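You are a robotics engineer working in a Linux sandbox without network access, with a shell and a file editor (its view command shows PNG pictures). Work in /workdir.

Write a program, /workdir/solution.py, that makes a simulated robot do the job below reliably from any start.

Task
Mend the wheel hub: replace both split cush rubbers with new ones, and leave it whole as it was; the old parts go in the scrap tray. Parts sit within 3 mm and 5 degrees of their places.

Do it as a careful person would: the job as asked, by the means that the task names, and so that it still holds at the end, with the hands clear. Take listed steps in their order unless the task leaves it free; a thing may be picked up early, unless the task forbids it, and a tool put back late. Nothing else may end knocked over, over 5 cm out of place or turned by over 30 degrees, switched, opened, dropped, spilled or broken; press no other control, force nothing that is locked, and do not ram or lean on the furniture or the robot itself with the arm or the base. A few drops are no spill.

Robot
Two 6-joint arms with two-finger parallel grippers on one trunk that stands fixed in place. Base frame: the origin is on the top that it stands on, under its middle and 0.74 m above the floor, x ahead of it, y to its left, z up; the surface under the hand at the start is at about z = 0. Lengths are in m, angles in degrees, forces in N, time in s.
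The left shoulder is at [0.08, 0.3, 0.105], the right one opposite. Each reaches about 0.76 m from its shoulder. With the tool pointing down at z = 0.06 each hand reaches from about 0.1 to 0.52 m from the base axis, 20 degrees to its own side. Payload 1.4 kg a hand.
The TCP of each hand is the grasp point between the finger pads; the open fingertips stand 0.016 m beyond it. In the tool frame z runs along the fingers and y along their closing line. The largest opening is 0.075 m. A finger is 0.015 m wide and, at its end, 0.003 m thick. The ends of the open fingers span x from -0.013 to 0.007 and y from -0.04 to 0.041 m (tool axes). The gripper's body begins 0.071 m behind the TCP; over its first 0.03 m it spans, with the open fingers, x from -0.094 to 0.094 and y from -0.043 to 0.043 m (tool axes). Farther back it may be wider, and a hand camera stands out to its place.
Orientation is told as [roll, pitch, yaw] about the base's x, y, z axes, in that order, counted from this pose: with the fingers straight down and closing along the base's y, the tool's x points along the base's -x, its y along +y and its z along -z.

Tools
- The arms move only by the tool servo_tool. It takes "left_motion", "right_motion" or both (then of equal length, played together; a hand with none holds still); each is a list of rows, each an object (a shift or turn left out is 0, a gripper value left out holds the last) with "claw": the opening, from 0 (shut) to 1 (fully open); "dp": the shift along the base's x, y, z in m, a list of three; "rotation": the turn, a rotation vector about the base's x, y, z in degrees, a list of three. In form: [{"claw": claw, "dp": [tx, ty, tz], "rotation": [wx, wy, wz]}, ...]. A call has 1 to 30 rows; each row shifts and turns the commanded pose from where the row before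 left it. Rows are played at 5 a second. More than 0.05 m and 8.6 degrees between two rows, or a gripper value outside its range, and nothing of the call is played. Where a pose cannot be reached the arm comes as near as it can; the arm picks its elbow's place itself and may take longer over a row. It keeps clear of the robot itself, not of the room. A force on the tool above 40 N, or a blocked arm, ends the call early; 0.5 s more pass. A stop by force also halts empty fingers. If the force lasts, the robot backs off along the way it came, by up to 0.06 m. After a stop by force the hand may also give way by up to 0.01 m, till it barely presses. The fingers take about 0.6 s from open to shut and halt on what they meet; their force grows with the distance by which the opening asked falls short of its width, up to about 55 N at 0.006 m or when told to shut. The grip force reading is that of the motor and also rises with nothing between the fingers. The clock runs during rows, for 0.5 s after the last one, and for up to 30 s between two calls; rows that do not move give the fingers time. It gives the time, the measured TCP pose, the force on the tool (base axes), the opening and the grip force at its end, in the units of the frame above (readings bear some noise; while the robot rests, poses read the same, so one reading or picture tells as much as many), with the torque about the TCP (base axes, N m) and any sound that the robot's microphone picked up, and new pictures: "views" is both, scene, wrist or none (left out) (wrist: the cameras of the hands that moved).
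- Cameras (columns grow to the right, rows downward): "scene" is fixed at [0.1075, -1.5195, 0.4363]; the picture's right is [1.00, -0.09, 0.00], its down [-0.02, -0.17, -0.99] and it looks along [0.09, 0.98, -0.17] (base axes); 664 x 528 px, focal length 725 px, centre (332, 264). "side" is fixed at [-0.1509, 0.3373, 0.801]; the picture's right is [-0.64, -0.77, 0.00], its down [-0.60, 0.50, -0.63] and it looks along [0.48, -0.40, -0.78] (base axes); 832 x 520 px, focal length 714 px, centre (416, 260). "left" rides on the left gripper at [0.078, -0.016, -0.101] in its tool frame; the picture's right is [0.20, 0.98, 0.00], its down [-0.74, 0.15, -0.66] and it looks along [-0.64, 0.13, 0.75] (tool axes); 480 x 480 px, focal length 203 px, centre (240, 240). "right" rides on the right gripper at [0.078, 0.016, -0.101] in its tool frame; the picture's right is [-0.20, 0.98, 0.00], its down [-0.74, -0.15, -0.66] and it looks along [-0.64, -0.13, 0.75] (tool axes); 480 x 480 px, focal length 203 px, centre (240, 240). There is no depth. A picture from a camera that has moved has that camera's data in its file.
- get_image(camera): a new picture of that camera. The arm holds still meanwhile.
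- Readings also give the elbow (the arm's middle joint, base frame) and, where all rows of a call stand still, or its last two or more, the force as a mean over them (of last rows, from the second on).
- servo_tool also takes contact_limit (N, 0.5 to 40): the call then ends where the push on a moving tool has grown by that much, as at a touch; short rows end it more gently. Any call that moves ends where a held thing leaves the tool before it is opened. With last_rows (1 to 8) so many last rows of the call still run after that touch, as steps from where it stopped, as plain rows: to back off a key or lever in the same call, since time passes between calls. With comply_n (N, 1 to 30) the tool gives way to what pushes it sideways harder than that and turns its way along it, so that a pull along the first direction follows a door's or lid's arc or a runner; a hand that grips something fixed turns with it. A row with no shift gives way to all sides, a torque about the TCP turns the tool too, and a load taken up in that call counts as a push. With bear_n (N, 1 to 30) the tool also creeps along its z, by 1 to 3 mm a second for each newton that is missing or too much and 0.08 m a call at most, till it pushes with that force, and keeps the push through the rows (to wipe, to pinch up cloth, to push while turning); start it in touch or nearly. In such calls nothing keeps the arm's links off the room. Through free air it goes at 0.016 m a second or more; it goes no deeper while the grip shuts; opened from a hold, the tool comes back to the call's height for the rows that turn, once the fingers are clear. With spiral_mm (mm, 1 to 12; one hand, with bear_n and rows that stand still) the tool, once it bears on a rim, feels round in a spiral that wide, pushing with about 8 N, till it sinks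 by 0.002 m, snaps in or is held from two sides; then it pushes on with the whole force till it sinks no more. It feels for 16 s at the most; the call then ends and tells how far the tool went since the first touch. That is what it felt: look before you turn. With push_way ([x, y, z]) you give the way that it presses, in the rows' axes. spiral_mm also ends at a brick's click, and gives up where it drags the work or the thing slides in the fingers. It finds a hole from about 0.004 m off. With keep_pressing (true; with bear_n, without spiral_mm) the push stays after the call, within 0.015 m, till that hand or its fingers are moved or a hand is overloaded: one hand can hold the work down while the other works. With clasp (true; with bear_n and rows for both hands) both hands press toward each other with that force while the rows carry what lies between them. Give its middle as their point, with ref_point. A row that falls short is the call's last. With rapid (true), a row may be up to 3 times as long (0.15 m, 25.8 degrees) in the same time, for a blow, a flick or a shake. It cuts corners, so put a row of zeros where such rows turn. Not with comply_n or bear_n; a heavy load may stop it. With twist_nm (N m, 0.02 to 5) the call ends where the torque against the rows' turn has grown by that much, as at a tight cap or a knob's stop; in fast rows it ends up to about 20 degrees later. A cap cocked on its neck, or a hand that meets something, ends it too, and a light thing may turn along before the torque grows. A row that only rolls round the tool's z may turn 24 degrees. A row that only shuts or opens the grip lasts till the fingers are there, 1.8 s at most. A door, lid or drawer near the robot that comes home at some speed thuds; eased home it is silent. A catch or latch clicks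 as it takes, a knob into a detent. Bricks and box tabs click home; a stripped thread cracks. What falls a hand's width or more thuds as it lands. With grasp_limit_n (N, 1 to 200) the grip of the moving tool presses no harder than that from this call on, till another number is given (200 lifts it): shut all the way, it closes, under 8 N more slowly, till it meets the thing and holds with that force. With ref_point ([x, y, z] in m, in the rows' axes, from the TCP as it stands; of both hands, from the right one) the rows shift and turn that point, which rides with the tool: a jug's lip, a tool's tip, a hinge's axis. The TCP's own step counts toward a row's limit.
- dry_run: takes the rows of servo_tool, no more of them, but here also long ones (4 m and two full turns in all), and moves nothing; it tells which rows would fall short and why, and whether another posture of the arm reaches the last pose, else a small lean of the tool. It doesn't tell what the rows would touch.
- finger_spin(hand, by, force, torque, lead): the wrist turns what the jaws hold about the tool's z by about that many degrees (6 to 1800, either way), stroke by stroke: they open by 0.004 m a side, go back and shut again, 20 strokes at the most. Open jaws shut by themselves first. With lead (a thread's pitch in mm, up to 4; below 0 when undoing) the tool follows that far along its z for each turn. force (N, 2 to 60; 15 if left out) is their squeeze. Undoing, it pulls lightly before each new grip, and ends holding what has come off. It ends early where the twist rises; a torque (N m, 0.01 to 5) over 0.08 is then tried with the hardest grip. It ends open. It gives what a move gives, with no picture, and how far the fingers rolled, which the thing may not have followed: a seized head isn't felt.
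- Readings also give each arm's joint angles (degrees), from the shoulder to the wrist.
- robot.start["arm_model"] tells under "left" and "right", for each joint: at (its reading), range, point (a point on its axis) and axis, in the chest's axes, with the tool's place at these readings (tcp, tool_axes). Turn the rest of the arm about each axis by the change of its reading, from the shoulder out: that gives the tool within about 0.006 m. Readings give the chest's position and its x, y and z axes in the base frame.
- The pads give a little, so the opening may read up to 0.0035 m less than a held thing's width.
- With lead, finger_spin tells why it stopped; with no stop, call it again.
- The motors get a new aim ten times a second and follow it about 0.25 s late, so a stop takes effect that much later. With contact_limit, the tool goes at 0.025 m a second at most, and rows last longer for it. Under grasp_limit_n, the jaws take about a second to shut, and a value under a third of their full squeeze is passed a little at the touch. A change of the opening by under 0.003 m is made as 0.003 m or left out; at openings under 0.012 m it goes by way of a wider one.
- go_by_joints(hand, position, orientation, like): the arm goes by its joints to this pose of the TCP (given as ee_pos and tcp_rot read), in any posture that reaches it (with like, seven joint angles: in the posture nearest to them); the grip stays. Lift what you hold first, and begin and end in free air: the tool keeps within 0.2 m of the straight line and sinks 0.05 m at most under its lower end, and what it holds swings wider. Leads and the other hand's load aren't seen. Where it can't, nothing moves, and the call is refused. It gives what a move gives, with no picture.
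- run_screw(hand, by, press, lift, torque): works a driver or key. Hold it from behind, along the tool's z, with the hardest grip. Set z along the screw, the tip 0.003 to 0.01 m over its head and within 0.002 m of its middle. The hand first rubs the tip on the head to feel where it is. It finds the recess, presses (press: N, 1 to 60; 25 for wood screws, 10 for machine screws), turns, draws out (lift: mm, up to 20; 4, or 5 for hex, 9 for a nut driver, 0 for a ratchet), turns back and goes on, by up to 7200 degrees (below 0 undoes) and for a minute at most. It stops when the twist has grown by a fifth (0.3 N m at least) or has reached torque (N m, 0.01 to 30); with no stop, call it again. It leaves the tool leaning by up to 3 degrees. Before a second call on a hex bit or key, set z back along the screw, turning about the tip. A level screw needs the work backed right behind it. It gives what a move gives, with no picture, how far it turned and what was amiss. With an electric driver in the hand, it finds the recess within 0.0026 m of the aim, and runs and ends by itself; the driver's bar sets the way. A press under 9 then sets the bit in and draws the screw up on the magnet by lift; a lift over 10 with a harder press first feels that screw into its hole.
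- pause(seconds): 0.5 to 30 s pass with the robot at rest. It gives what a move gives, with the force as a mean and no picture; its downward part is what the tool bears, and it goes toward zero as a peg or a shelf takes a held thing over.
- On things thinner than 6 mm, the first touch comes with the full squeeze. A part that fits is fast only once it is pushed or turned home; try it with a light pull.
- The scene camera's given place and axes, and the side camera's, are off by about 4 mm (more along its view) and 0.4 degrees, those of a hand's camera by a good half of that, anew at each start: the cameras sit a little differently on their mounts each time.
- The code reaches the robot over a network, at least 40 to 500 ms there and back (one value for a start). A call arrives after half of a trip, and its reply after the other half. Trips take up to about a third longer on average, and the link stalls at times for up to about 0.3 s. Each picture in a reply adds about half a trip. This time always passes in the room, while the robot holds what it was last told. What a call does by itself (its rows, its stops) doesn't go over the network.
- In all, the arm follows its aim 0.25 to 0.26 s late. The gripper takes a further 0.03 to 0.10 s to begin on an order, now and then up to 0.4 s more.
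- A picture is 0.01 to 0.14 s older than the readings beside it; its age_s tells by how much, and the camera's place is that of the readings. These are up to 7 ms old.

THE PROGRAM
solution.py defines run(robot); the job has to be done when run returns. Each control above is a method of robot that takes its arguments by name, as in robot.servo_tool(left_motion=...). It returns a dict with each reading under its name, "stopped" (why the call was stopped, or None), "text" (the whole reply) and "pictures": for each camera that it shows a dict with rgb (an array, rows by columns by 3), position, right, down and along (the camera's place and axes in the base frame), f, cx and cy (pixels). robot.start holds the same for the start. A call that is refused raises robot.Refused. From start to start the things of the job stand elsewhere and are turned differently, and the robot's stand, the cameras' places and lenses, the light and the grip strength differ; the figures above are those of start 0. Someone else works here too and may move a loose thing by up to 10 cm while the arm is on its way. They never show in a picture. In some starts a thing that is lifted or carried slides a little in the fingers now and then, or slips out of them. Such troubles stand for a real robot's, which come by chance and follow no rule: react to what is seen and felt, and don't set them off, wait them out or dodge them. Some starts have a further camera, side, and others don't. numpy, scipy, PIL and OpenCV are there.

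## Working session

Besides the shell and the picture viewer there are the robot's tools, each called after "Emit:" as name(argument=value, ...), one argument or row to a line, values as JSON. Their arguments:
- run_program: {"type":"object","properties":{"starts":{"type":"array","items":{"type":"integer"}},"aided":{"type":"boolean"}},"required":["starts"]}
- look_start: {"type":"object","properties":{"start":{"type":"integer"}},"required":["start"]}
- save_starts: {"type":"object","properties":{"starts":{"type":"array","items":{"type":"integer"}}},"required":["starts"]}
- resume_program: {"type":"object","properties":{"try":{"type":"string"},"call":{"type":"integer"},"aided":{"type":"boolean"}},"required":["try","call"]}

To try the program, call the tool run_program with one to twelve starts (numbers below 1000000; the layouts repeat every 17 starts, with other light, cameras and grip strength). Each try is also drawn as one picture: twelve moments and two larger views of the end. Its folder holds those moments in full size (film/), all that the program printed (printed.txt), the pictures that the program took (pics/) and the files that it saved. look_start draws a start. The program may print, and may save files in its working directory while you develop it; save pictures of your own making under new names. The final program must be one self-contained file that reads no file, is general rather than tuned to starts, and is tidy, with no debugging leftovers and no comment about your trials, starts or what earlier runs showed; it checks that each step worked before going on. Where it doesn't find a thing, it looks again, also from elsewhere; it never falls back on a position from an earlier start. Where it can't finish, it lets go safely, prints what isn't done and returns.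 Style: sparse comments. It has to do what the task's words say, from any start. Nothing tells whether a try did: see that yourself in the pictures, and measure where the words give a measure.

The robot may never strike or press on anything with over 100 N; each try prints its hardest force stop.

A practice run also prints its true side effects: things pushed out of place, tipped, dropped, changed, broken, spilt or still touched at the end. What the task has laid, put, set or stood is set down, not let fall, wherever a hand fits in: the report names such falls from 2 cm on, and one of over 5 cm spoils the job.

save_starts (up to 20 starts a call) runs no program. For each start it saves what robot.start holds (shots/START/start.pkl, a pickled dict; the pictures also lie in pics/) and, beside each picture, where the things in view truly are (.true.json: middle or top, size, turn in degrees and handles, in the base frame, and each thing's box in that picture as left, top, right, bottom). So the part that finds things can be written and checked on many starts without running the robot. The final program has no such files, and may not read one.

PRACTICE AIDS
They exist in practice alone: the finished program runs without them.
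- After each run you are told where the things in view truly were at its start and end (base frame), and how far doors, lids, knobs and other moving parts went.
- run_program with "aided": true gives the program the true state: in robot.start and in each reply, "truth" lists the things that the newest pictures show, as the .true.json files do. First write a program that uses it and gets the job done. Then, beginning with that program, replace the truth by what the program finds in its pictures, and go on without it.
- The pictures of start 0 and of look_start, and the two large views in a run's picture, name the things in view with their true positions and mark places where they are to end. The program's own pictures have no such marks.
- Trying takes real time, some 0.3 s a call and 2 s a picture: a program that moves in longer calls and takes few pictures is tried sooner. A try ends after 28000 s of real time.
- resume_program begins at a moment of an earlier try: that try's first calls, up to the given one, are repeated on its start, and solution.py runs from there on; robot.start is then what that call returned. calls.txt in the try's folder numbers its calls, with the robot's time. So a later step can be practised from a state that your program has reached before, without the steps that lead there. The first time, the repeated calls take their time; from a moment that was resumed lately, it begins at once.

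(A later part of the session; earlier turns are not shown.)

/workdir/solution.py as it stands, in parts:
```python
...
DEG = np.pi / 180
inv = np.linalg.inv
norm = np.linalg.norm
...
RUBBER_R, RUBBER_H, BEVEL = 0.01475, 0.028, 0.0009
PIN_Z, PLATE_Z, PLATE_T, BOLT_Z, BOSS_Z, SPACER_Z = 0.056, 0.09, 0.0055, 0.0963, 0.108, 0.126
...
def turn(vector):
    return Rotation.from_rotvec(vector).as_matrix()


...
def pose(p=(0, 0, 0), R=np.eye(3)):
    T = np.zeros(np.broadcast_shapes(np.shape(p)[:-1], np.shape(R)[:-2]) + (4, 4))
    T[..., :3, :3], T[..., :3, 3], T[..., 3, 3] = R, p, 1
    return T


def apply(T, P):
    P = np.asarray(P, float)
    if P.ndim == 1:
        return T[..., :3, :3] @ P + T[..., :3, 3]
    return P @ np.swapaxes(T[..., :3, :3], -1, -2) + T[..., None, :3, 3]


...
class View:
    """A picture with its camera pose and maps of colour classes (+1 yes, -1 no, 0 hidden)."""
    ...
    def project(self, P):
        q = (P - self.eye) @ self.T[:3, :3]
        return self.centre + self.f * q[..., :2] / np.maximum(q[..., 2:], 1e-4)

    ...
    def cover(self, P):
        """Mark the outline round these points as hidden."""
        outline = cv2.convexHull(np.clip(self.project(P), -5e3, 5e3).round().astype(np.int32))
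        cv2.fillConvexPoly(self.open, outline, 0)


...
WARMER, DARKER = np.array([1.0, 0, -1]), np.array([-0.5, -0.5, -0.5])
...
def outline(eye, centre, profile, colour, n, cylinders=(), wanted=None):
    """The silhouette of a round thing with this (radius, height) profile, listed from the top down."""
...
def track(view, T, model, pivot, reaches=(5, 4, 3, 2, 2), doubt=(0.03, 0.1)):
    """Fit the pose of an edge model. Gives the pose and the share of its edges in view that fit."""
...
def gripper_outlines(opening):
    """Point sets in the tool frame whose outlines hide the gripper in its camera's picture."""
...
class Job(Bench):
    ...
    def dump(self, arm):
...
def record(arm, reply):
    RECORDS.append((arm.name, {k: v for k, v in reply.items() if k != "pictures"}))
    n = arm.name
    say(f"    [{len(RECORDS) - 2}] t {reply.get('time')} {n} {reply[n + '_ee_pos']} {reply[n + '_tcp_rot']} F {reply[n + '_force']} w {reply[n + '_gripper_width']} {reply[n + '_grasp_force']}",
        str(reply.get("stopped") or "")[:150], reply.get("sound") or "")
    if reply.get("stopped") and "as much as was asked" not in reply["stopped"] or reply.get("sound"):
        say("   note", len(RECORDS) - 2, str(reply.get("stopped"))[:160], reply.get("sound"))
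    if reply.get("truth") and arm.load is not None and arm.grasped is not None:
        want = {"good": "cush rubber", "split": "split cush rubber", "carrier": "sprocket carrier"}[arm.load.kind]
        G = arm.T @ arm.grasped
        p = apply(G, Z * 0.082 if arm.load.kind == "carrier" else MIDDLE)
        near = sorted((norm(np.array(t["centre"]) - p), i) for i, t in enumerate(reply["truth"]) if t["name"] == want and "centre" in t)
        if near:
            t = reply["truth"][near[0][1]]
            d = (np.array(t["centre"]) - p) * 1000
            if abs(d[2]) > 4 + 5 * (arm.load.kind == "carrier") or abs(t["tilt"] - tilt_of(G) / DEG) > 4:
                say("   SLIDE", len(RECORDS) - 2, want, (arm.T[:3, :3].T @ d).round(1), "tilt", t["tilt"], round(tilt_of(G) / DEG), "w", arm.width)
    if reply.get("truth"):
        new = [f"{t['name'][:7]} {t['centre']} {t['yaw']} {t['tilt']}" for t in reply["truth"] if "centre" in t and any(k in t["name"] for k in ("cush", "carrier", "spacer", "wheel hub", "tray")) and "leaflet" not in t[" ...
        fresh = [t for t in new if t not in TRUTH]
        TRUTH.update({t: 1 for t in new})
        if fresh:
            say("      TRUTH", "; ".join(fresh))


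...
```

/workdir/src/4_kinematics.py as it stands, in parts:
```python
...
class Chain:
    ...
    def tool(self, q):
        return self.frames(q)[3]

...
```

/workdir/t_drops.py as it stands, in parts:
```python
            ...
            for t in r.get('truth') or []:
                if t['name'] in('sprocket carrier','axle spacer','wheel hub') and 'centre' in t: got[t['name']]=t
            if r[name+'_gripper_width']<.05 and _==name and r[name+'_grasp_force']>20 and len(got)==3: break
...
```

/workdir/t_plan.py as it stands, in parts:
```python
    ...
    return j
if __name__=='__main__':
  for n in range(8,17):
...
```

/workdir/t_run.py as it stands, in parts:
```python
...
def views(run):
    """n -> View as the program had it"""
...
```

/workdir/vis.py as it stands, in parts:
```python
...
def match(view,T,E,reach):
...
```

```bash
cd /workdir && cat > t_sp.py <<'E'
import numpy as np,cv2,util,t_run,solution as S,glob
from solution import *
def tile(v,P,half=45,k=4):
    c=v.project(P[None])[0].round().astype(int)
    im=np.pad(np.asarray(v.picture['rgb']),((half,half),(half,half),(0,0)))[c[1]:c[1]+2*half,c[0]:c[0]+2*half]
    return cv2.resize((255*(im/255)**.7).astype(np.uint8),None,fx=k,fy=k,interpolation=cv2.INTER_CUBIC)
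if __name__=='__main__':
    ims=[]
    for s,ns in ((52,[142]),(55,[75,20,21]),(56,[98,21]),(59,[47]),(63,[99]),(57,[21,22]),(58,[20,21])):
        V=t_run.views(f'runs/025_start{s}')
        for n in ns:
            n=min(V,key=lambda m:abs(m-n)); v=V[n]; t=[t for t in v.truth if t['name']=='sprocket carrier'][0]
            im=tile(v,np.array(t['centre'])+(0,0,.025)); sp=[t['tilt'] for t in v.truth if t['name']=='axle spacer']
            cv2.putText(im,f"{s} {n} {sp}",(3,14),0,.5,(255,255,0)); ims.append(im)
    util.sv(np.vstack([np.hstack(ims[i:i+4]) for i in range(0,12,4)]))
E
python3 t_sp.py
```

```text
Traceback (most recent call last):
  File "/workdir/t_sp.py", line 13, in <module>
    im=tile(v,np.array(t['centre'])+(0,0,.025)); sp=[t['tilt'] for t in v.truth if t['name']=='axle spacer']
  File "/workdir/t_sp.py", line 6, in tile
    return cv2.resize((255*(im/255)**.7).astype(np.uint8),None,fx=k,fy=k,interpolation=cv2.INTER_CUBIC)
           ~~~~~~~~~~^^^^^^^^^^^^^^^^^^^^^^^^^^^^^^^^^^^^^^^^^^^^^^^^^^^^^^^^^^^^^^^^^^^^^^^^^^^^^^^^^^
cv2.error: OpenCV(4.12.0) /io/opencv/modules/imgproc/src/resize.cpp:4208: error: (-215:Assertion failed) !ssize.empty() in function 'resize'
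```

View /workdir/v/a.png

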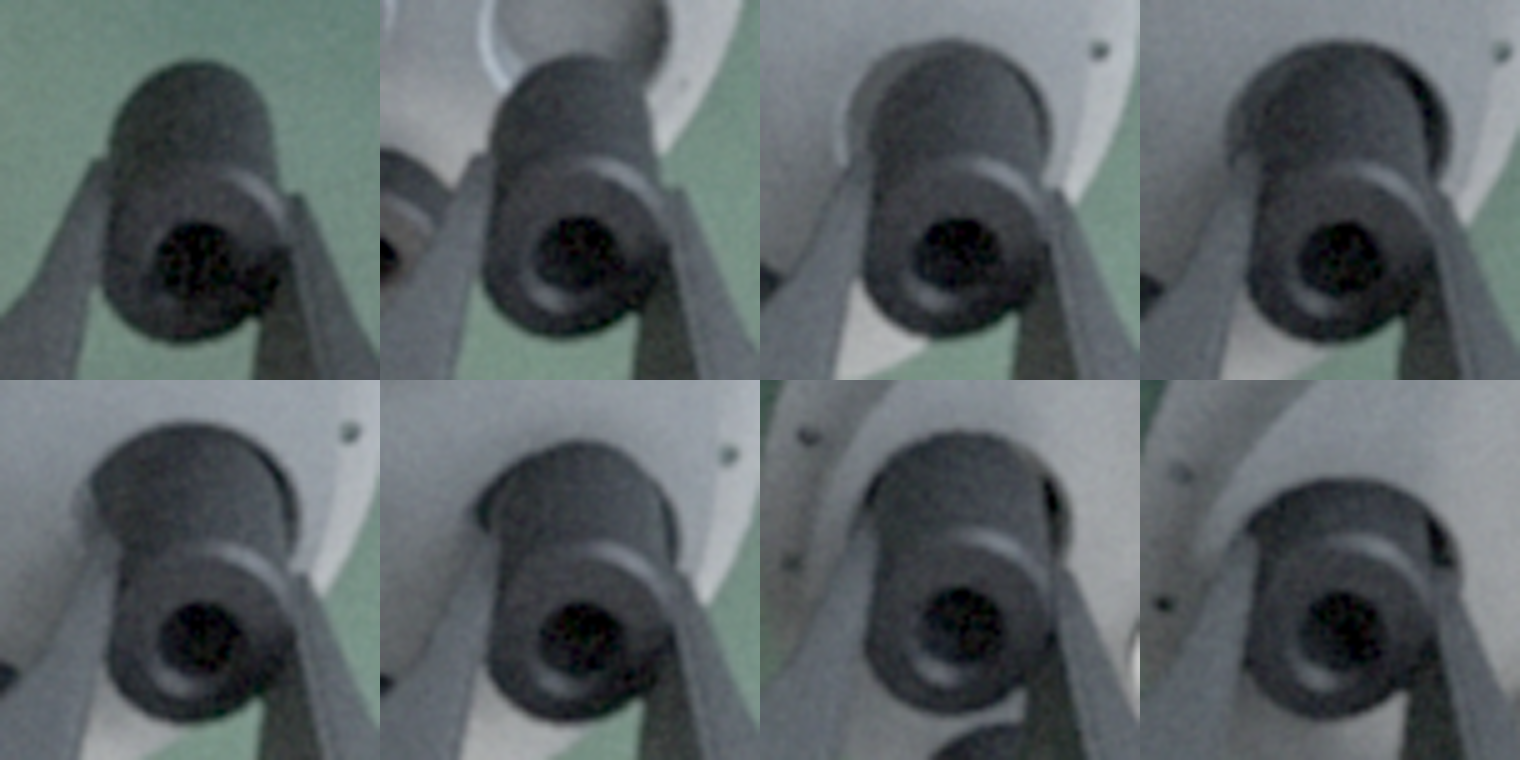

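```bash
cd /workdir && python3 - <<'E'
s=open('t_sp.py').read()
s=s.replace("n=min(V,key=lambda m:abs(m-n)); v=V[n];","n=min((m for m in V if V[m].tool[2,3]<.18 and V[m].width>.04),key=lambda m:abs(m-n)); v=V[n];")
s=s.replace("(55,[75,20,21])","(55,[75,24,25])").replace("(57,[21,22])","(57,[21,24])").replace("(58,[20,21])","(58,[20,23])")
open('t_sp.py','w').write(s)
E
rm v/a.png; python3 t_sp.py
```

```text
(no output)
```

View /workdir/v/a.png

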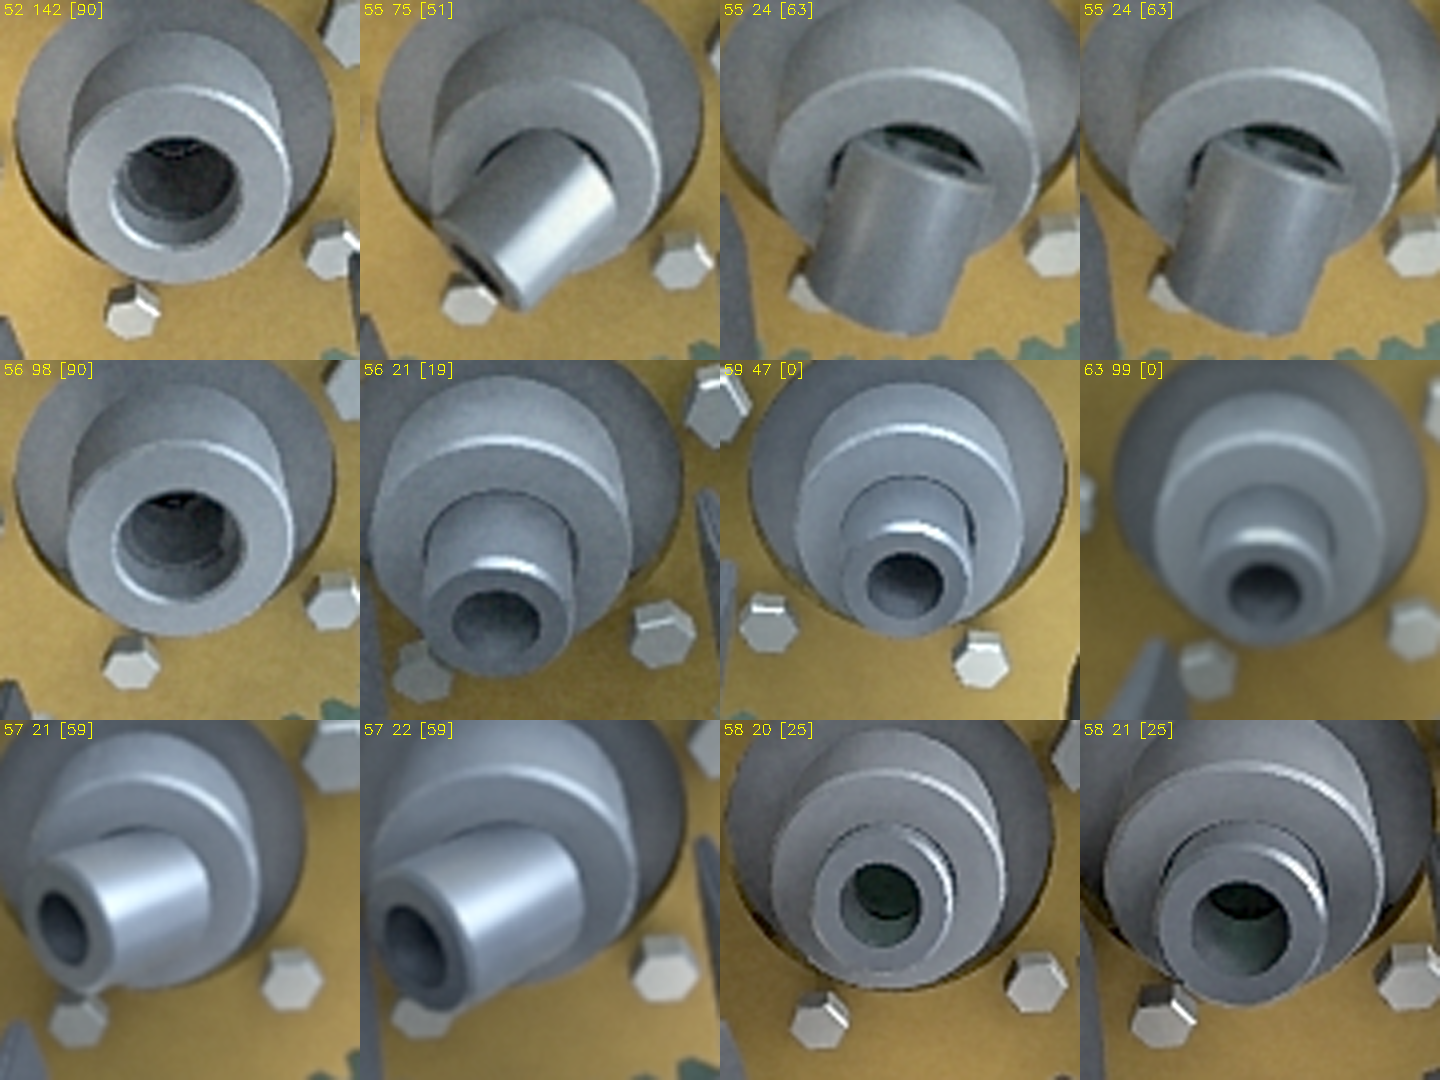

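```bash
cd /workdir && cat > t_sp2.py <<'E'
import numpy as np,cv2,util,t_run,solution as S,glob,re,pickle
from solution import *
data=[]
for d in sorted(glob.glob('runs/02[1245]*')):
    V=t_run.views(d); log=open(d+'/log.txt').read().split('\n'); n=-1
    for i,l in enumerate(log):
        m=re.match(r'    \[(-?\d+)\]',l)
        if m: n=int(m.group(1))
        if l.startswith('      share') and n in V:
            j=i-1
            while not log[j].startswith('      carrier'): j-=1
            a=re.findall(r'\[(.*?)\]',log[j]); p=np.array(a[0].split(),float)/1000; R=turn(np.array(a[1].split(),float)*DEG)
            v=V[n]; T=pose(p,R)@pose(-Z*PLATE_Z); T,q=track(v,T,carrier_edges,Z*PLATE_Z,(7,5,4,3,2,2))
            tr={t['name']:t for t in v.truth if 'centre' in t}; c=tr.get('sprocket carrier'); s=tr.get('axle spacer')
            if c is None or q<.65: continue
            if s is None: state='unseen'
            else:
                dd=norm(np.array(s['centre'])-c['centre'])
                state='out' if dd>.05 else 'seated' if abs(dd-.03)<.0015 and abs(s['tilt']-c['tilt'])<4 else f"cocked{s['tilt']}-{c['tilt']}"
            if d<'runs/025' and np.random.rand()<.6: continue
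            data.append((d[5:],n,v.file,v.T,v.tool,v.width,T,state))
pickle.dump(data,open('v/spacer.pkl','wb'))
import collections; print(collections.Counter(x[-1] for x in data))
E
python3 t_sp2.py
cat > t_sp3.py <<'E'
import numpy as np,cv2,util,solution as S,pickle,collections
from solution import *
def load(x):
    d,n,f,VT,tool,w,T,state=x
    v=View(util.load(f)); v.T=inv(tool)@VT
    for p in gripper_outlines(w): v.cover(p)
    v.open=cv2.erode(v.open,np.ones((3,3))); v.T=VT; return v,T,state
data=pickle.load(open('v/spacer.pkl','rb'))
if __name__=='__main__':
  for r in (.0068,.0072,.0076,.008):
    qs=[]
    for x in [x for x in data if x[-1]=='seated'][::4]:
        v,T,state=load(x)
        F,q=track(v,T@pose(Z*.098),lambda eye:outline(eye,0*Z,[(r,RUBBER_H)],DARKER,24),Z*RUBBER_H,(4,3,2,2),(.002,.002,1e-4,1e-4,1e-4,1e-4))
        qs.append((q,*(apply(inv(T)@F,Z*RUBBER_H)-Z*SPACER_Z)*1000))
    print(r,np.mean(qs,0).round(2),np.std(qs,0).round(2))
E
python3 t_sp3.py
```

```text
Counter({'seated': 85, 'out': 74, 'cocked42-0': 3, 'cocked17-0': 3, 'cocked63-0': 2, 'cocked53-0': 2, 'cocked52-0': 2, 'cocked59-16': 2, 'cocked25-8': 2, 'cocked20-0': 2, 'cocked18-0': 2, 'cocked51-0': 1})
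0.0068 [ 0.85 -0.47 -0.24  0.03] [0.16 0.19 0.27 0.05]
0.0072 [ 0.97 -0.21 -0.26  0.03] [0.08 0.18 0.26 0.08]
0.0076 [ 0.87  0.04 -0.16  0.02] [0.15 0.2  0.32 0.09]
0.008 [0.51 0.26 0.06 0.02] [0.08 0.41 0.56 0.09]
```

```bash
cd /workdir && ls && wc -l src/*.py && cat build.py && cat src/8_job.py
```

```text
base.py
build.py
crop.py
e_bias.py
e_cal.py
e_cdrop.py
e_drop.py
e_dry.py
e_ins.py
e_pull.py
e_push.py
e_survey.py
ed.py
fitdim.py
fitfing.py
lg.py
mont.py
pics
runs
shots
sm.py
solution.py
src
src_v1
start0
t_bare.py
t_block.py
t_cal.py
t_cal2.py
t_cal3.py
t_cal4.py
t_cal5.py
t_cal6.py
t_col.py
t_cslide.py
t_drops.py
t_dry.py
t_dry2.py
t_edge.py
t_fk.py
t_held.py
t_kinds.py
t_kinds2.py
t_mask.py
t_plan.py
t_rub.py
t_run.py
t_shape.py
t_slide.py
t_sp.py
t_sp2.py
t_sp3.py
t_sq.py
t_sq2.py
t_survey.py
t_tray.py
t_truth.py
t_wall.py
util.py
v
vis.py
  114 src/1_geometry.py
  269 src/2_vision.py
  195 src/3_find.py
  119 src/4_kinematics.py
  184 src/5_arm.py
  101 src/6_scene.py
  218 src/7_bench.py
  463 src/8_job.py
  121 src/9_dbg.py
 1784 total
import glob,sys
final=len(sys.argv)>1 and sys.argv[1]=='final'
out=''
for f in sorted(glob.glob('src/*.py')):
    if final and 'dbg' in f: continue
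    out+=''.join(l for l in open(f) if not (final and l.rstrip().endswith('# dbg')))
if len(sys.argv)>1 and not final: out+=open(sys.argv[1]).read()
open('solution.py','w').write(out); compile(out,'solution.py','exec')


LEANS = np.array([0, 8, 16, 26, 38]) * DEG
RUBBER_GAP, CARRIER_GAP, GRIP_DEPTH = 0.042, 0.06, 0.0105
CARRIER_SQUEEZE = 0.039  # Full force on the boss, yet never so narrow as to pinch the spacer.
TWIST, PUSH_LEAN, RELAY_COST = 10 * DEG, 20 * DEG, 4.0


def onto(tool, hold, target):
    """The tool pose, turned as little as can be, that stands a held rubber on the target."""
    T = pose(R=turn(swing((tool @ hold)[:3, 2], target[:3, 2]))) @ tool
    return pose(apply(target, MIDDLE) - apply(T @ hold, MIDDLE)) @ T


def resting(hold, places, yaws):
    """Tool poses that rest a held rubber on these places, as upright as a lean of the tool allows."""
    lean = swing(DOWN @ hold[:3, 2], Z)
    R = turn(lean * min(1, LEANS[-1] / max(norm(lean), 1e-6)) * (norm(lean) < 70 * DEG)) @ DOWN
    tilt = norm(swing(R @ hold[:3, 2], Z))
    rise = RUBBER_H / 2 * np.cos(tilt) + RUBBER_R * np.sin(tilt)
    return (pose(places[:, None] + Z * rise, spin(Z, yaws) @ R) @ pose(-apply(hold, MIDDLE))).reshape(-1, 4, 4)


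class Job(Bench):
    checked = begun = False
    refits = 0

    def seize(self, arm, thing, grip, see, heights, opening):
        """Come down on a thing, looking at each height. grip is the tool pose for where it is thought to be."""
        local = inv(thing.T) @ grip
        self.hover(arm, grip, heights[0], opening)
        for height in heights[1:] + (0,):
            planned, thing.T = thing.T, see()
            if norm((thing.T - planned)[:3, 3]) > 0.02 or norm(rotvec(thing.T[:3, :3] @ planned[:3, :3].T)) > 15 * DEG:
                raise Retry(f"the {thing} is not where it was thought to be")
            if height:
                arm.glide(raised(thing.T @ local, height), look=True)
        arm.settle(thing.T @ local, 0.0012, contact_limit=12)
        if norm((arm.T - thing.T @ local)[:3, 3]) > 0.004:
            raise Retry(f"the fingers did not get round the {thing}")
        arm.grip(CARRIER_SQUEEZE if thing is self.carrier else 0)
        if abs(arm.width - (0.048 if thing is self.carrier else 0.025)) > 0.006:
            arm.grip(opening)
            raise Retry(f"the fingers did not close on the {thing}")
        arm.load, arm.hold, arm.pushes = thing, inv(arm.T) @ thing.T, 0
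        arm.grasped = arm.hold  # dbg
        if thing not in self.things:
            self.things.append(thing)

    def let_go(self, arm, rise):
        thing, arm.load = arm.load, None
        thing.T = arm.T @ arm.hold
        arm.grip(CARRIER_GAP if thing is self.carrier else RUBBER_GAP)
        arm.glide(raised(arm.T, rise), look=True)

    def leave_in_pocket(self, arm):
        arm.ease()
        self.things.remove(arm.load)
        self.let_go(arm, 0.03)

    def take_carrier(self):
        T = self.carrier.T
        yaw, lean = lattice(yaw_of(T) + np.arange(40) * FIFTH / 8, LEANS).T
        grips = T @ stance(Z * 0.094, yaw - yaw_of(T), lean, TIP - 0.002 * X)
        over_hub = norm((T - self.hub.T)[:2, 3]) < 0.15
        options = []
        for arm in self.arms:
            cost = 4 * lean + 0.5 * np.abs(wrap(yaw - yaw_of(T) - np.pi, FIFTH))
            if self.checked:
                cost += self.rate(arm, self.hub.T @ inv(T) @ grips, (0, 0.035), CARRIER_GAP, (self.hub, self.carrier))
            cost, grip = self.best(arm, grips, 0.04, CARRIER_GAP, (self.carrier, self.hub)[:1 + over_hub], cost)
            if np.isfinite(cost) and not self.checked:
                cost += self.parking(arm, inv(grip) @ T)[0]
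            options.append((cost, arm, grip))
        cost, arm, grip = min(options, key=lambda option: option[0])
        say("  take carrier", arm.name, [round(float(o[0]), 2) for o in options], (arm.chain.joints(grip) / DEG).round())  # dbg
        if not np.isfinite(cost):
            raise Retry("no arm reaches the carrier")
        if self.checked:
            self.hover(arm, self.hub.T @ inv(T) @ grip, 0.025, OPEN)
            self.see_hub(arm.look())
        self.seize(arm, self.carrier, grip, lambda: self.see_carrier(arm), (0.05, 0.016), CARRIER_GAP)
        self.closed = False
        goal = raised(arm.T, 0.036)
        arm.glide(goal, pace=0.006)
        say("  lift", arm.force)  # dbg
        arm.glide(goal, look=True)
        self.see_load(arm)

    def open_places(self, radius, spacing, skip):
        """Bare places on the bench for a thing of this radius, near the hub, and their costs."""
        room = cv2.distanceTransform(np.pad(self.bare, 1).astype(np.uint8), cv2.DIST_L2, 5)[1:-1:spacing, 1:-1:spacing] * CELL
        P, room = BENCH[::spacing, ::spacing][room > radius], room[room > radius]
        gap = np.min([thing.distance(P) - (thing.kind == "good") * 0.025 for thing in self.things if thing is not skip], 0)
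        cost = 3 * norm(P - self.hub.T[:3, 3], axis=1) + 2 * ramp(np.minimum(gap, room + 0.01), radius + 0.045, radius) ** 2
        order = np.argsort(cost)
        order = order[gap[order] > radius][:120]
        return P[order], cost[order]

    def parking(self, arm, hold):
        P, cost = self.open_places(0.09, 4, self.carrier)
        if not len(P):
            return np.inf, None
        out = np.arctan2(*(P - arm.chain.base)[:, 1::-1].T)
        yaw = out[:, None] + np.array([0, -30, 30, -60, 60]) * DEG - yaw_of(inv(hold) @ pose(R=DOWN))
        places = pose(P[:, None] - Z * PIN_Z, spin(Z, yaw)).reshape(-1, 4, 4)
        return self.best(arm, places @ inv(hold), 0.09, CARRIER_GAP, (self.carrier,), np.repeat(cost, 5))

    def park(self, arm):
        cost, goal = self.parking(arm, arm.hold)
        if not np.isfinite(cost):
            raise Retry("there is no room for the carrier")
        place = goal @ arm.hold
        say("  park", brief(place), round(cost, 2))  # dbg
        self.hover(arm, goal, 0.03)
        with contextlib.suppress(Unseen):
            self.see_load(arm)
        arm.glide(raised(place @ inv(arm.hold), 0.011))
        hanging = min(arm.force[2], -4)
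        for _ in range(7):
            arm.shift(-0.004 * Z, look=False)
            if arm.force[2] > hanging + 9:
                break
        say("  down", round(1000 * (arm.T @ arm.hold - place)[2, 3], 1), arm.force)  # dbg
        arm.ease()
        self.let_go(arm, 0.06)
        self.see_carrier(arm)

    def inspect(self, arms=None):
        view = self.look_at(apply(self.hub.T, Z * FACE_Z), arms)
        seen = pocket_kinds(view, self.see_hub(view))
        say("  pockets", seen, self.kinds)  # dbg
        known = self.kinds
        self.kinds = [None if old and new and old != new else new or old for old, new in zip(known, seen)]
        if any(old and not new for old, new in zip(known, self.kinds)):
            raise Retry("a pocket does not show what it should hold")
        if not self.begun and None not in self.kinds and (self.kinds.count("split"), self.kinds.count("good")) != (2, 3):
            self.kinds = [None] * 5
            raise Retry("the pockets do not show two split and three good rubbers")
        return view

    def destinations(self, kind):
        if kind == "good":
            return [self.seat(pocket) for pocket in range(5) if self.kinds[pocket] == "empty"]
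        places = [self.tray.T @ pose((x, 0, TRAY_FLOOR)) for x in (0.028, -0.028, 0.042, -0.042)]
        return [T for T in places if all(thing.distance(T[:3, 3]) > 0.025 for thing in self.scrapped())][:2]

    def grasp(self, rubber, skip, targets):
        """The cheapest arm and tool pose for taking a rubber that is then to go to one of the targets."""
        axis = rubber.T[:3, 2]
        options = []
        for arm, lean in itertools.product(self.arms, LEANS):
            if abs(axis[2]) > 0.7:
                tip = Z * (RUBBER_H / 2 - GRIP_DEPTH + 0.004 * np.sin(lean))
                grips = pose(rubber.middle, turn(swing(Z, axis))) @ stance(tip, YAWS, lean, TIP)
                places = np.vstack([stance(apply(T, MIDDLE + tip), YAWS, lean, TIP) for T in targets])
                onward = self.best(arm, places, 0.045, RUBBER_GAP, (self.hub, rubber))[0] + 4 * lean
                onward += RELAY_COST * (rubber.kind == "good" and lean > PUSH_LEAN)
            else:
                yaw, tilt = lattice(np.arctan2(axis[1], axis[0]) + [0, np.pi], [lean, -lean]).T
                grips = stance(rubber.middle, yaw, tilt, 0.011 * Z)
                onward = 4 * (lean if rubber.kind == "split" else LEANS[-1] - lean)
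            cost, grip = self.best(arm, grips, 0.045, RUBBER_GAP, skip)
            options.append((cost + min(onward, RELAY_COST + lean), arm, grip))
        cost, arm, grip = min(options, key=lambda option: option[0])
        say("  grasp", rubber, arm.name, round(cost, 2), "lean", round(tilt_of(grip @ pose(R=DOWN)) / DEG), (arm.chain.joints(grip) / DEG).round())  # dbg
        if not np.isfinite(cost):
            raise Retry(f"no arm reaches the {rubber}")
        return arm, grip

    def pull(self, pocket, proud=0.0):
        rubber = Thing(self.kinds[pocket], raised(self.seat(pocket), proud))
        arm, grip = self.grasp(rubber, (self.hub,), self.destinations(rubber.kind) or [rubber.T])

        def see():
            self.see_hub(arm.look())
            return raised(self.seat(pocket), proud)

        self.seize(arm, rubber, grip, see, (0.045, 0.016), RUBBER_GAP)
        start, self.kinds[pocket], self.begun = arm.T, None, True
        for _ in range(8):
            arm.wriggle(0.007 * (arm.force[2] > -10), TWIST, 24)
            say("   pull", round((arm.T - start)[2, 3] * 1000, 1), arm.force)  # dbg
            if (arm.T - start)[2, 3] > 0.016:
                break
        else:
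            self.leave_in_pocket(arm)
            raise Retry(f"the {rubber} does not come out")
        arm.glide(raised(start, 0.045), pace=0.006, look=True)
        self.kinds[pocket] = "empty"
        self.see_hub(self.see_load(arm, fresh=True))

    def pick(self, rubber):
        arm, grip = self.grasp(rubber, (rubber,), self.destinations(rubber.kind))
        if self.calibration.count(arm) < 3:
            self.inspect([arm])
        self.seize(arm, rubber, grip, lambda: self.see_rubber(arm, rubber), (0.09, 0.02), RUBBER_GAP)
        self.see_load(arm, fresh=True)
        arm.glide(raised(arm.T, 0.06), look=True)
        self.see_load(arm)

    def set_down(self, arm, goal):
        arm.glide(raised(goal, 0.04))
        arm.glide(raised(goal, 0.008), contact_limit=12)
        if arm.stopped and (arm.T - goal)[2, 3] > 0.018:
            arm.glide(raised(goal, 0.06))
            raise Retry(f"something is in the way of the {arm.load}")
        arm.glide(raised(goal, -0.003), pace=0.005, contact_limit=6)
        self.let_go(arm, 0.07)

    def set_aside(self, arm):
        rubber = arm.load
        P, cost = self.open_places(0.035, 5, rubber)
        goals = resting(arm.hold, P, YAWS[::3])
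        cost, goal = self.best(arm, goals, 0.06, RUBBER_GAP, (rubber,), np.repeat(cost, len(YAWS[::3])))
        say("  set aside", brief(goal), round(cost, 2))  # dbg
        if not np.isfinite(cost):
            raise Retry(f"there is no room for the {rubber}")
        self.hover(arm, goal, 0.06, look=False)
        self.set_down(arm, goal)
        rubber.T = self.see_rubber(arm, rubber)

    def dump(self, arm):
        rubber = arm.load

        def plan():
            places = np.array([T[:3, 3] for T in self.destinations("split")])
            goals = resting(arm.hold, places, YAWS)
            return self.best(arm, goals, 0.045, RUBBER_GAP, (rubber,), 0.5 * norm(goals[:, :3, 0] - arm.T[:3, 0], axis=1))

        cost, goal = plan()
        if not np.isfinite(cost):
            return self.set_aside(arm)
        self.hover(arm, goal, 0.07)
        before, hold = self.tray.T, arm.hold
        if not self.spot_tray([self.see_load(arm)]):
            self.tray.missing = True
            raise Retry("the tray is not in sight")
        if norm((self.tray.T - before)[:3, 3]) > 0.015 or abs(yaw_of(inv(before) @ self.tray.T)) > 10 * DEG:
            raise Retry("the tray is not where it was thought to be")
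        self.set_down(arm, pose((self.tray.T - before)[:3, 3] + apply(goal @ hold, MIDDLE) - apply(goal @ arm.hold, MIDDLE)) @ goal)
        places = spot_rubbers([arm.look()], "split", "red")
        say("  in tray", [(place.round(3), round(score, 2)) for place, score in places], rubber.middle)  # dbg
        if not any(norm(place - rubber.middle[:2]) < 0.03 for place, _ in places):
            self.things.remove(rubber)
            raise Retry("the split rubber is not seen in the tray")

    def press(self, arm, height_now, twist, firm, most):
        """Push the load down until it is home or the push is at its most. Gives the height that is left."""
        height = height_now()
        for _ in range(12):
            arm.wriggle(-np.clip((most - arm.force[2]) / 5000, 0.0015, 0.005), twist * (height > 0.003), 8)
            before, height = height, height_now()
            say("   push", len(RECORDS) - 2, round(height * 1000, 1), arm.force, tr(arm))  # dbg
            if height < -0.003 or before - height < 0.0006 and arm.force[2] > (firm if height < 0.002 else most - 4):
                break
        return height

    def insert(self, arm):
        pockets = [pocket for pocket in range(5) if self.kinds[pocket] == "empty"]
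        lean = norm(swing(arm.hold[:3, 2], Z))
        options = [(*self.best(arm, resting(arm.hold, self.seat(pocket)[None, :3, 3], YAWS), 0.045, RUBBER_GAP,
                               (self.hub, arm.load)), pocket) for pocket in pockets]
        cost, goal, pocket = min(options, key=lambda option: option[0])
        say("  insert", pocket, round(cost, 2), round(lean / DEG))  # dbg
        if cost + 3 * lean > RELAY_COST + 1 or lean > PUSH_LEAN or arm.pushes > 1:
            return self.set_aside(arm)

        def offset():
            view, held = arm.look(), arm.T @ arm.hold
            view.cover(apply(held, RUBBER * 1.05))
            self.see_hub(view)
            return apply(held, MIDDLE) - apply(self.seat(pocket), MIDDLE)

        self.hover(arm, goal, 0.045)
        planned = self.hub.T
        if norm((self.see_hub(self.see_load(arm)) - planned)[:3, 3]) > 0.02:
            raise Retry("the hub is not where it was thought to be")
        arm.glide(raised(onto(arm.T, arm.hold, self.seat(pocket)), 0.026), look=True)
        off = offset()
        bias = arm.T[:3, :2] @ (BIAS.pop(0) if BIAS else (0, 0)) * (0.001, 0.001, 0)  # dbg
        for height in (0.021, 0.018, 0.017):
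            off = off - bias  # dbg
            arm.shift(Z * height - off)
            off = offset()
            say("   line", len(RECORDS) - 2, (np.r_[arm.T[:3, :2].T @ (off * (1, 1, 0)), off[2]] * 1000).round(1), tr(arm))  # dbg
            if norm(off[:2]) < 0.0012:
                break
        self.kinds[pocket] = None
        arm.pushes += 1
        arm.wriggle(0.008 - off[2], TWIST, 24, radius=0.0022)
        off = offset()
        say("   entry", len(RECORDS) - 2, (np.r_[arm.T[:3, :2].T @ (off * (1, 1, 0)), off[2]] * 1000).round(1), tr(arm), arm.force)  # dbg
        if off[2] > 0.013 or self.press(arm, lambda: offset()[2], TWIST, 17, 33) > 0.006:
            self.kinds[pocket] = "empty"
            raise Retry("the rubber does not go into its pocket")
        self.leave_in_pocket(arm)
        self.kinds[pocket] = "good"
        view = arm.look()
        self.see_hub(view)
        say("  seat error", round(1000 * seat_height(view, self.seat(pocket)), 1))  # dbg

    def check_hub(self):
        """See that all five rubbers are home; one that stands out in two views is fitted anew."""
        heights = np.full(5, np.inf)
        for _ in range(2):
            if heights.max() > 0.0022:
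                view = self.inspect()
                heights = np.minimum(heights, [seat_height(view, self.seat(pocket)) for pocket in range(5)])
                say("  seat errors", (1000 * heights).round(1))  # dbg
        heights[np.isinf(heights)] = 0
        if heights.max() > 0.0022 and self.refits < 2:
            self.refits += 1
            return self.pull(heights.argmax(), heights.max())
        self.checked = True

    def mount(self, arm):
        place = self.hub.T

        def height_now():
            self.see_load(arm)
            heights = apply(inv(place) @ self.carrier.T, POCKETS + Z * PIN_Z)[:, 2] - PIN_Z
            return heights.mean() if np.ptp(heights) < 0.003 else heights.max()

        self.checked = False
        self.hover(arm, place @ inv(arm.hold), 0.035)
        for radius in (0, 0.002, 0.004):
            self.see_load(arm)
            arm.settle(raised(place @ inv(arm.hold), 0.025))
            arm.wriggle(-0.013, 0, 16 if radius else 4, radius)
            height = height_now()
            say("  mount", radius, round(height * 1000, 1), arm.force)  # dbg
            if height < 0.0185:
                height = self.press(arm, height_now, 0, 3, 18)
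                break
            arm.shift(0.016 * Z)
        if abs(height) > 0.003:
            raise Retry("the pins do not go home in the rubbers")
        arm.ease()
        self.let_go(arm, 0.05)
        T = inv(place) @ self.see_carrier(arm, learn=False)
        say("  carrier", brief(T, PLATE_Z))  # dbg
        if abs(apply(T, Z * PLATE_Z)[2] - PLATE_Z) > 0.0028 or tilt_of(T) > 2.5 * DEG:
            raise Retry("the carrier does not sit home")
        self.checked = self.closed = True

    def seek(self, kind, count):
        views = [self.inspect()]
        if not self.spot_loose(views, kind, count):
            with contextlib.suppress(Retry):
                views.append(self.look_at(self.tray.T[:3, 3] + Z * TRAY_H))
            self.look_round(f"missing {kind} rubber", lambda views: self.spot_loose(views, kind, count), views)

    def step(self):
        """Do the next thing that is due."""
        arm = next((arm for arm in self.arms if arm.load), None)
        if arm and arm.load is self.carrier:
            return self.mount(arm) if self.checked else self.park(arm)
        for thing, found in ((self.carrier, self.spot_carrier), (self.hub, self.spot_hub), (self.tray, self.spot_tray)):
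            if thing.missing:
                self.look_round(thing, found)
                thing.missing = False
                return None
        if not arm and norm((self.carrier.T - self.hub.T)[:2, 3]) < 0.15:
            return self.take_carrier()
        if None in self.kinds:
            return self.inspect([arm] if arm else None)
        if SKIP:  # dbg
            return self.take_carrier() if self.checked else self.check_hub()  # dbg
        if arm:
            return self.dump(arm) if arm.load.kind == "split" else self.insert(arm)
        for kind, count in (("split", 2 - self.kinds.count("split")), ("good", 5 - self.kinds.count("good"))):
            if len(self.lying(kind)) < count:
                return self.seek(kind, count)
        if self.loose("split"):
            return self.pick(self.loose("split")[0])
        if "split" in self.kinds:
            return self.pull(self.kinds.index("split"))
        if "empty" in self.kinds:
            return self.pick(self.loose("good")[0])
        return self.take_carrier() if self.checked else self.check_hub()

    def note_drop(self):
        arm = next(arm for arm in self.arms if arm.load)
        thing, arm.load = arm.load, None
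        self.checked = False
        if thing is self.carrier:
            thing.missing = True
        else:
            self.things.remove(thing)
            self.kinds = [None if kind == "empty" else kind for kind in self.kinds]
        arm.grip(CARRIER_GAP if thing is self.carrier else RUBBER_GAP)
        arm.glide(raised(arm.T, np.clip(0.17 - arm.T[2, 3], 0, 0.05)))

    def back_off(self, arm):
        """Rise straight out of whatever the hand or its load is in."""
        for _ in range(4):
            if self.gaps(arm, arm.q, arm.width).min() > 0.004:
                break
            if arm.load in (None, self.carrier):
                arm.shift(0.015 * Z, look=False)
            else:
                arm.wriggle(0.015, TWIST, 16)

    def attempt(self):
        try:
            self.step()
        except Retry as trouble:
            say("!", len(RECORDS) - 2, trouble)  # dbg
            self.setbacks += 1
            for arm in self.arms:
                self.back_off(arm)
            if self.setbacks > 10:
                raise Stuck(trouble)

    def work(self):
        self.survey()
        furthest = 0
        for _ in range(100):
            try:
                self.attempt()
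            except Dropped:
                say("!", len(RECORDS) - 2, "dropped")  # dbg
                self.note_drop()
            if self.closed and self.checked:
                return
            progress = len(self.scrapped()) + self.kinds.count("good")
            if progress > furthest:
                furthest, self.setbacks = progress, 0
        raise Stuck("the job makes no headway")

    def withdraw(self):
        """Put down whatever is held and take both hands clear."""
        for arm in self.arms:
            with contextlib.suppress(Retry, Dropped):
                if arm.load:
                    self.park(arm) if arm.load is self.carrier else self.set_aside(arm)
            with contextlib.suppress(Dropped):
                if arm.load:
                    arm.glide(raised(arm.T, -arm.T[2, 3]), contact_limit=8)
                    self.let_go(arm, 0.06)
            arm.load = None
            with contextlib.suppress(Retry):
                self.travel(arm, arm.home, look=False)

    def undone(self):
        split = 2 - len(self.scrapped()) if self.tray else 2
        open_pockets = 5 - self.kinds.count("good") if self.begun else 2
        return ([f"{split} split rubber(s) not in the scrap tray"] * (split > 0)
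                + [f"{open_pockets} pocket(s) without a good rubber"] * (open_pockets > 0)
                + ["the carrier is not back on the hub"] * (not self.closed))


def run(robot):
    job = Job(robot)
    try:
        job.work()
    except Exception as reason:
        import traceback  # dbg
        say("  trace", traceback.format_exc()[-600:])  # dbg
        print(f"Not finished ({reason}):", "; ".join(job.undone()))
    job.withdraw()
    finish(robot)  # dbg
```

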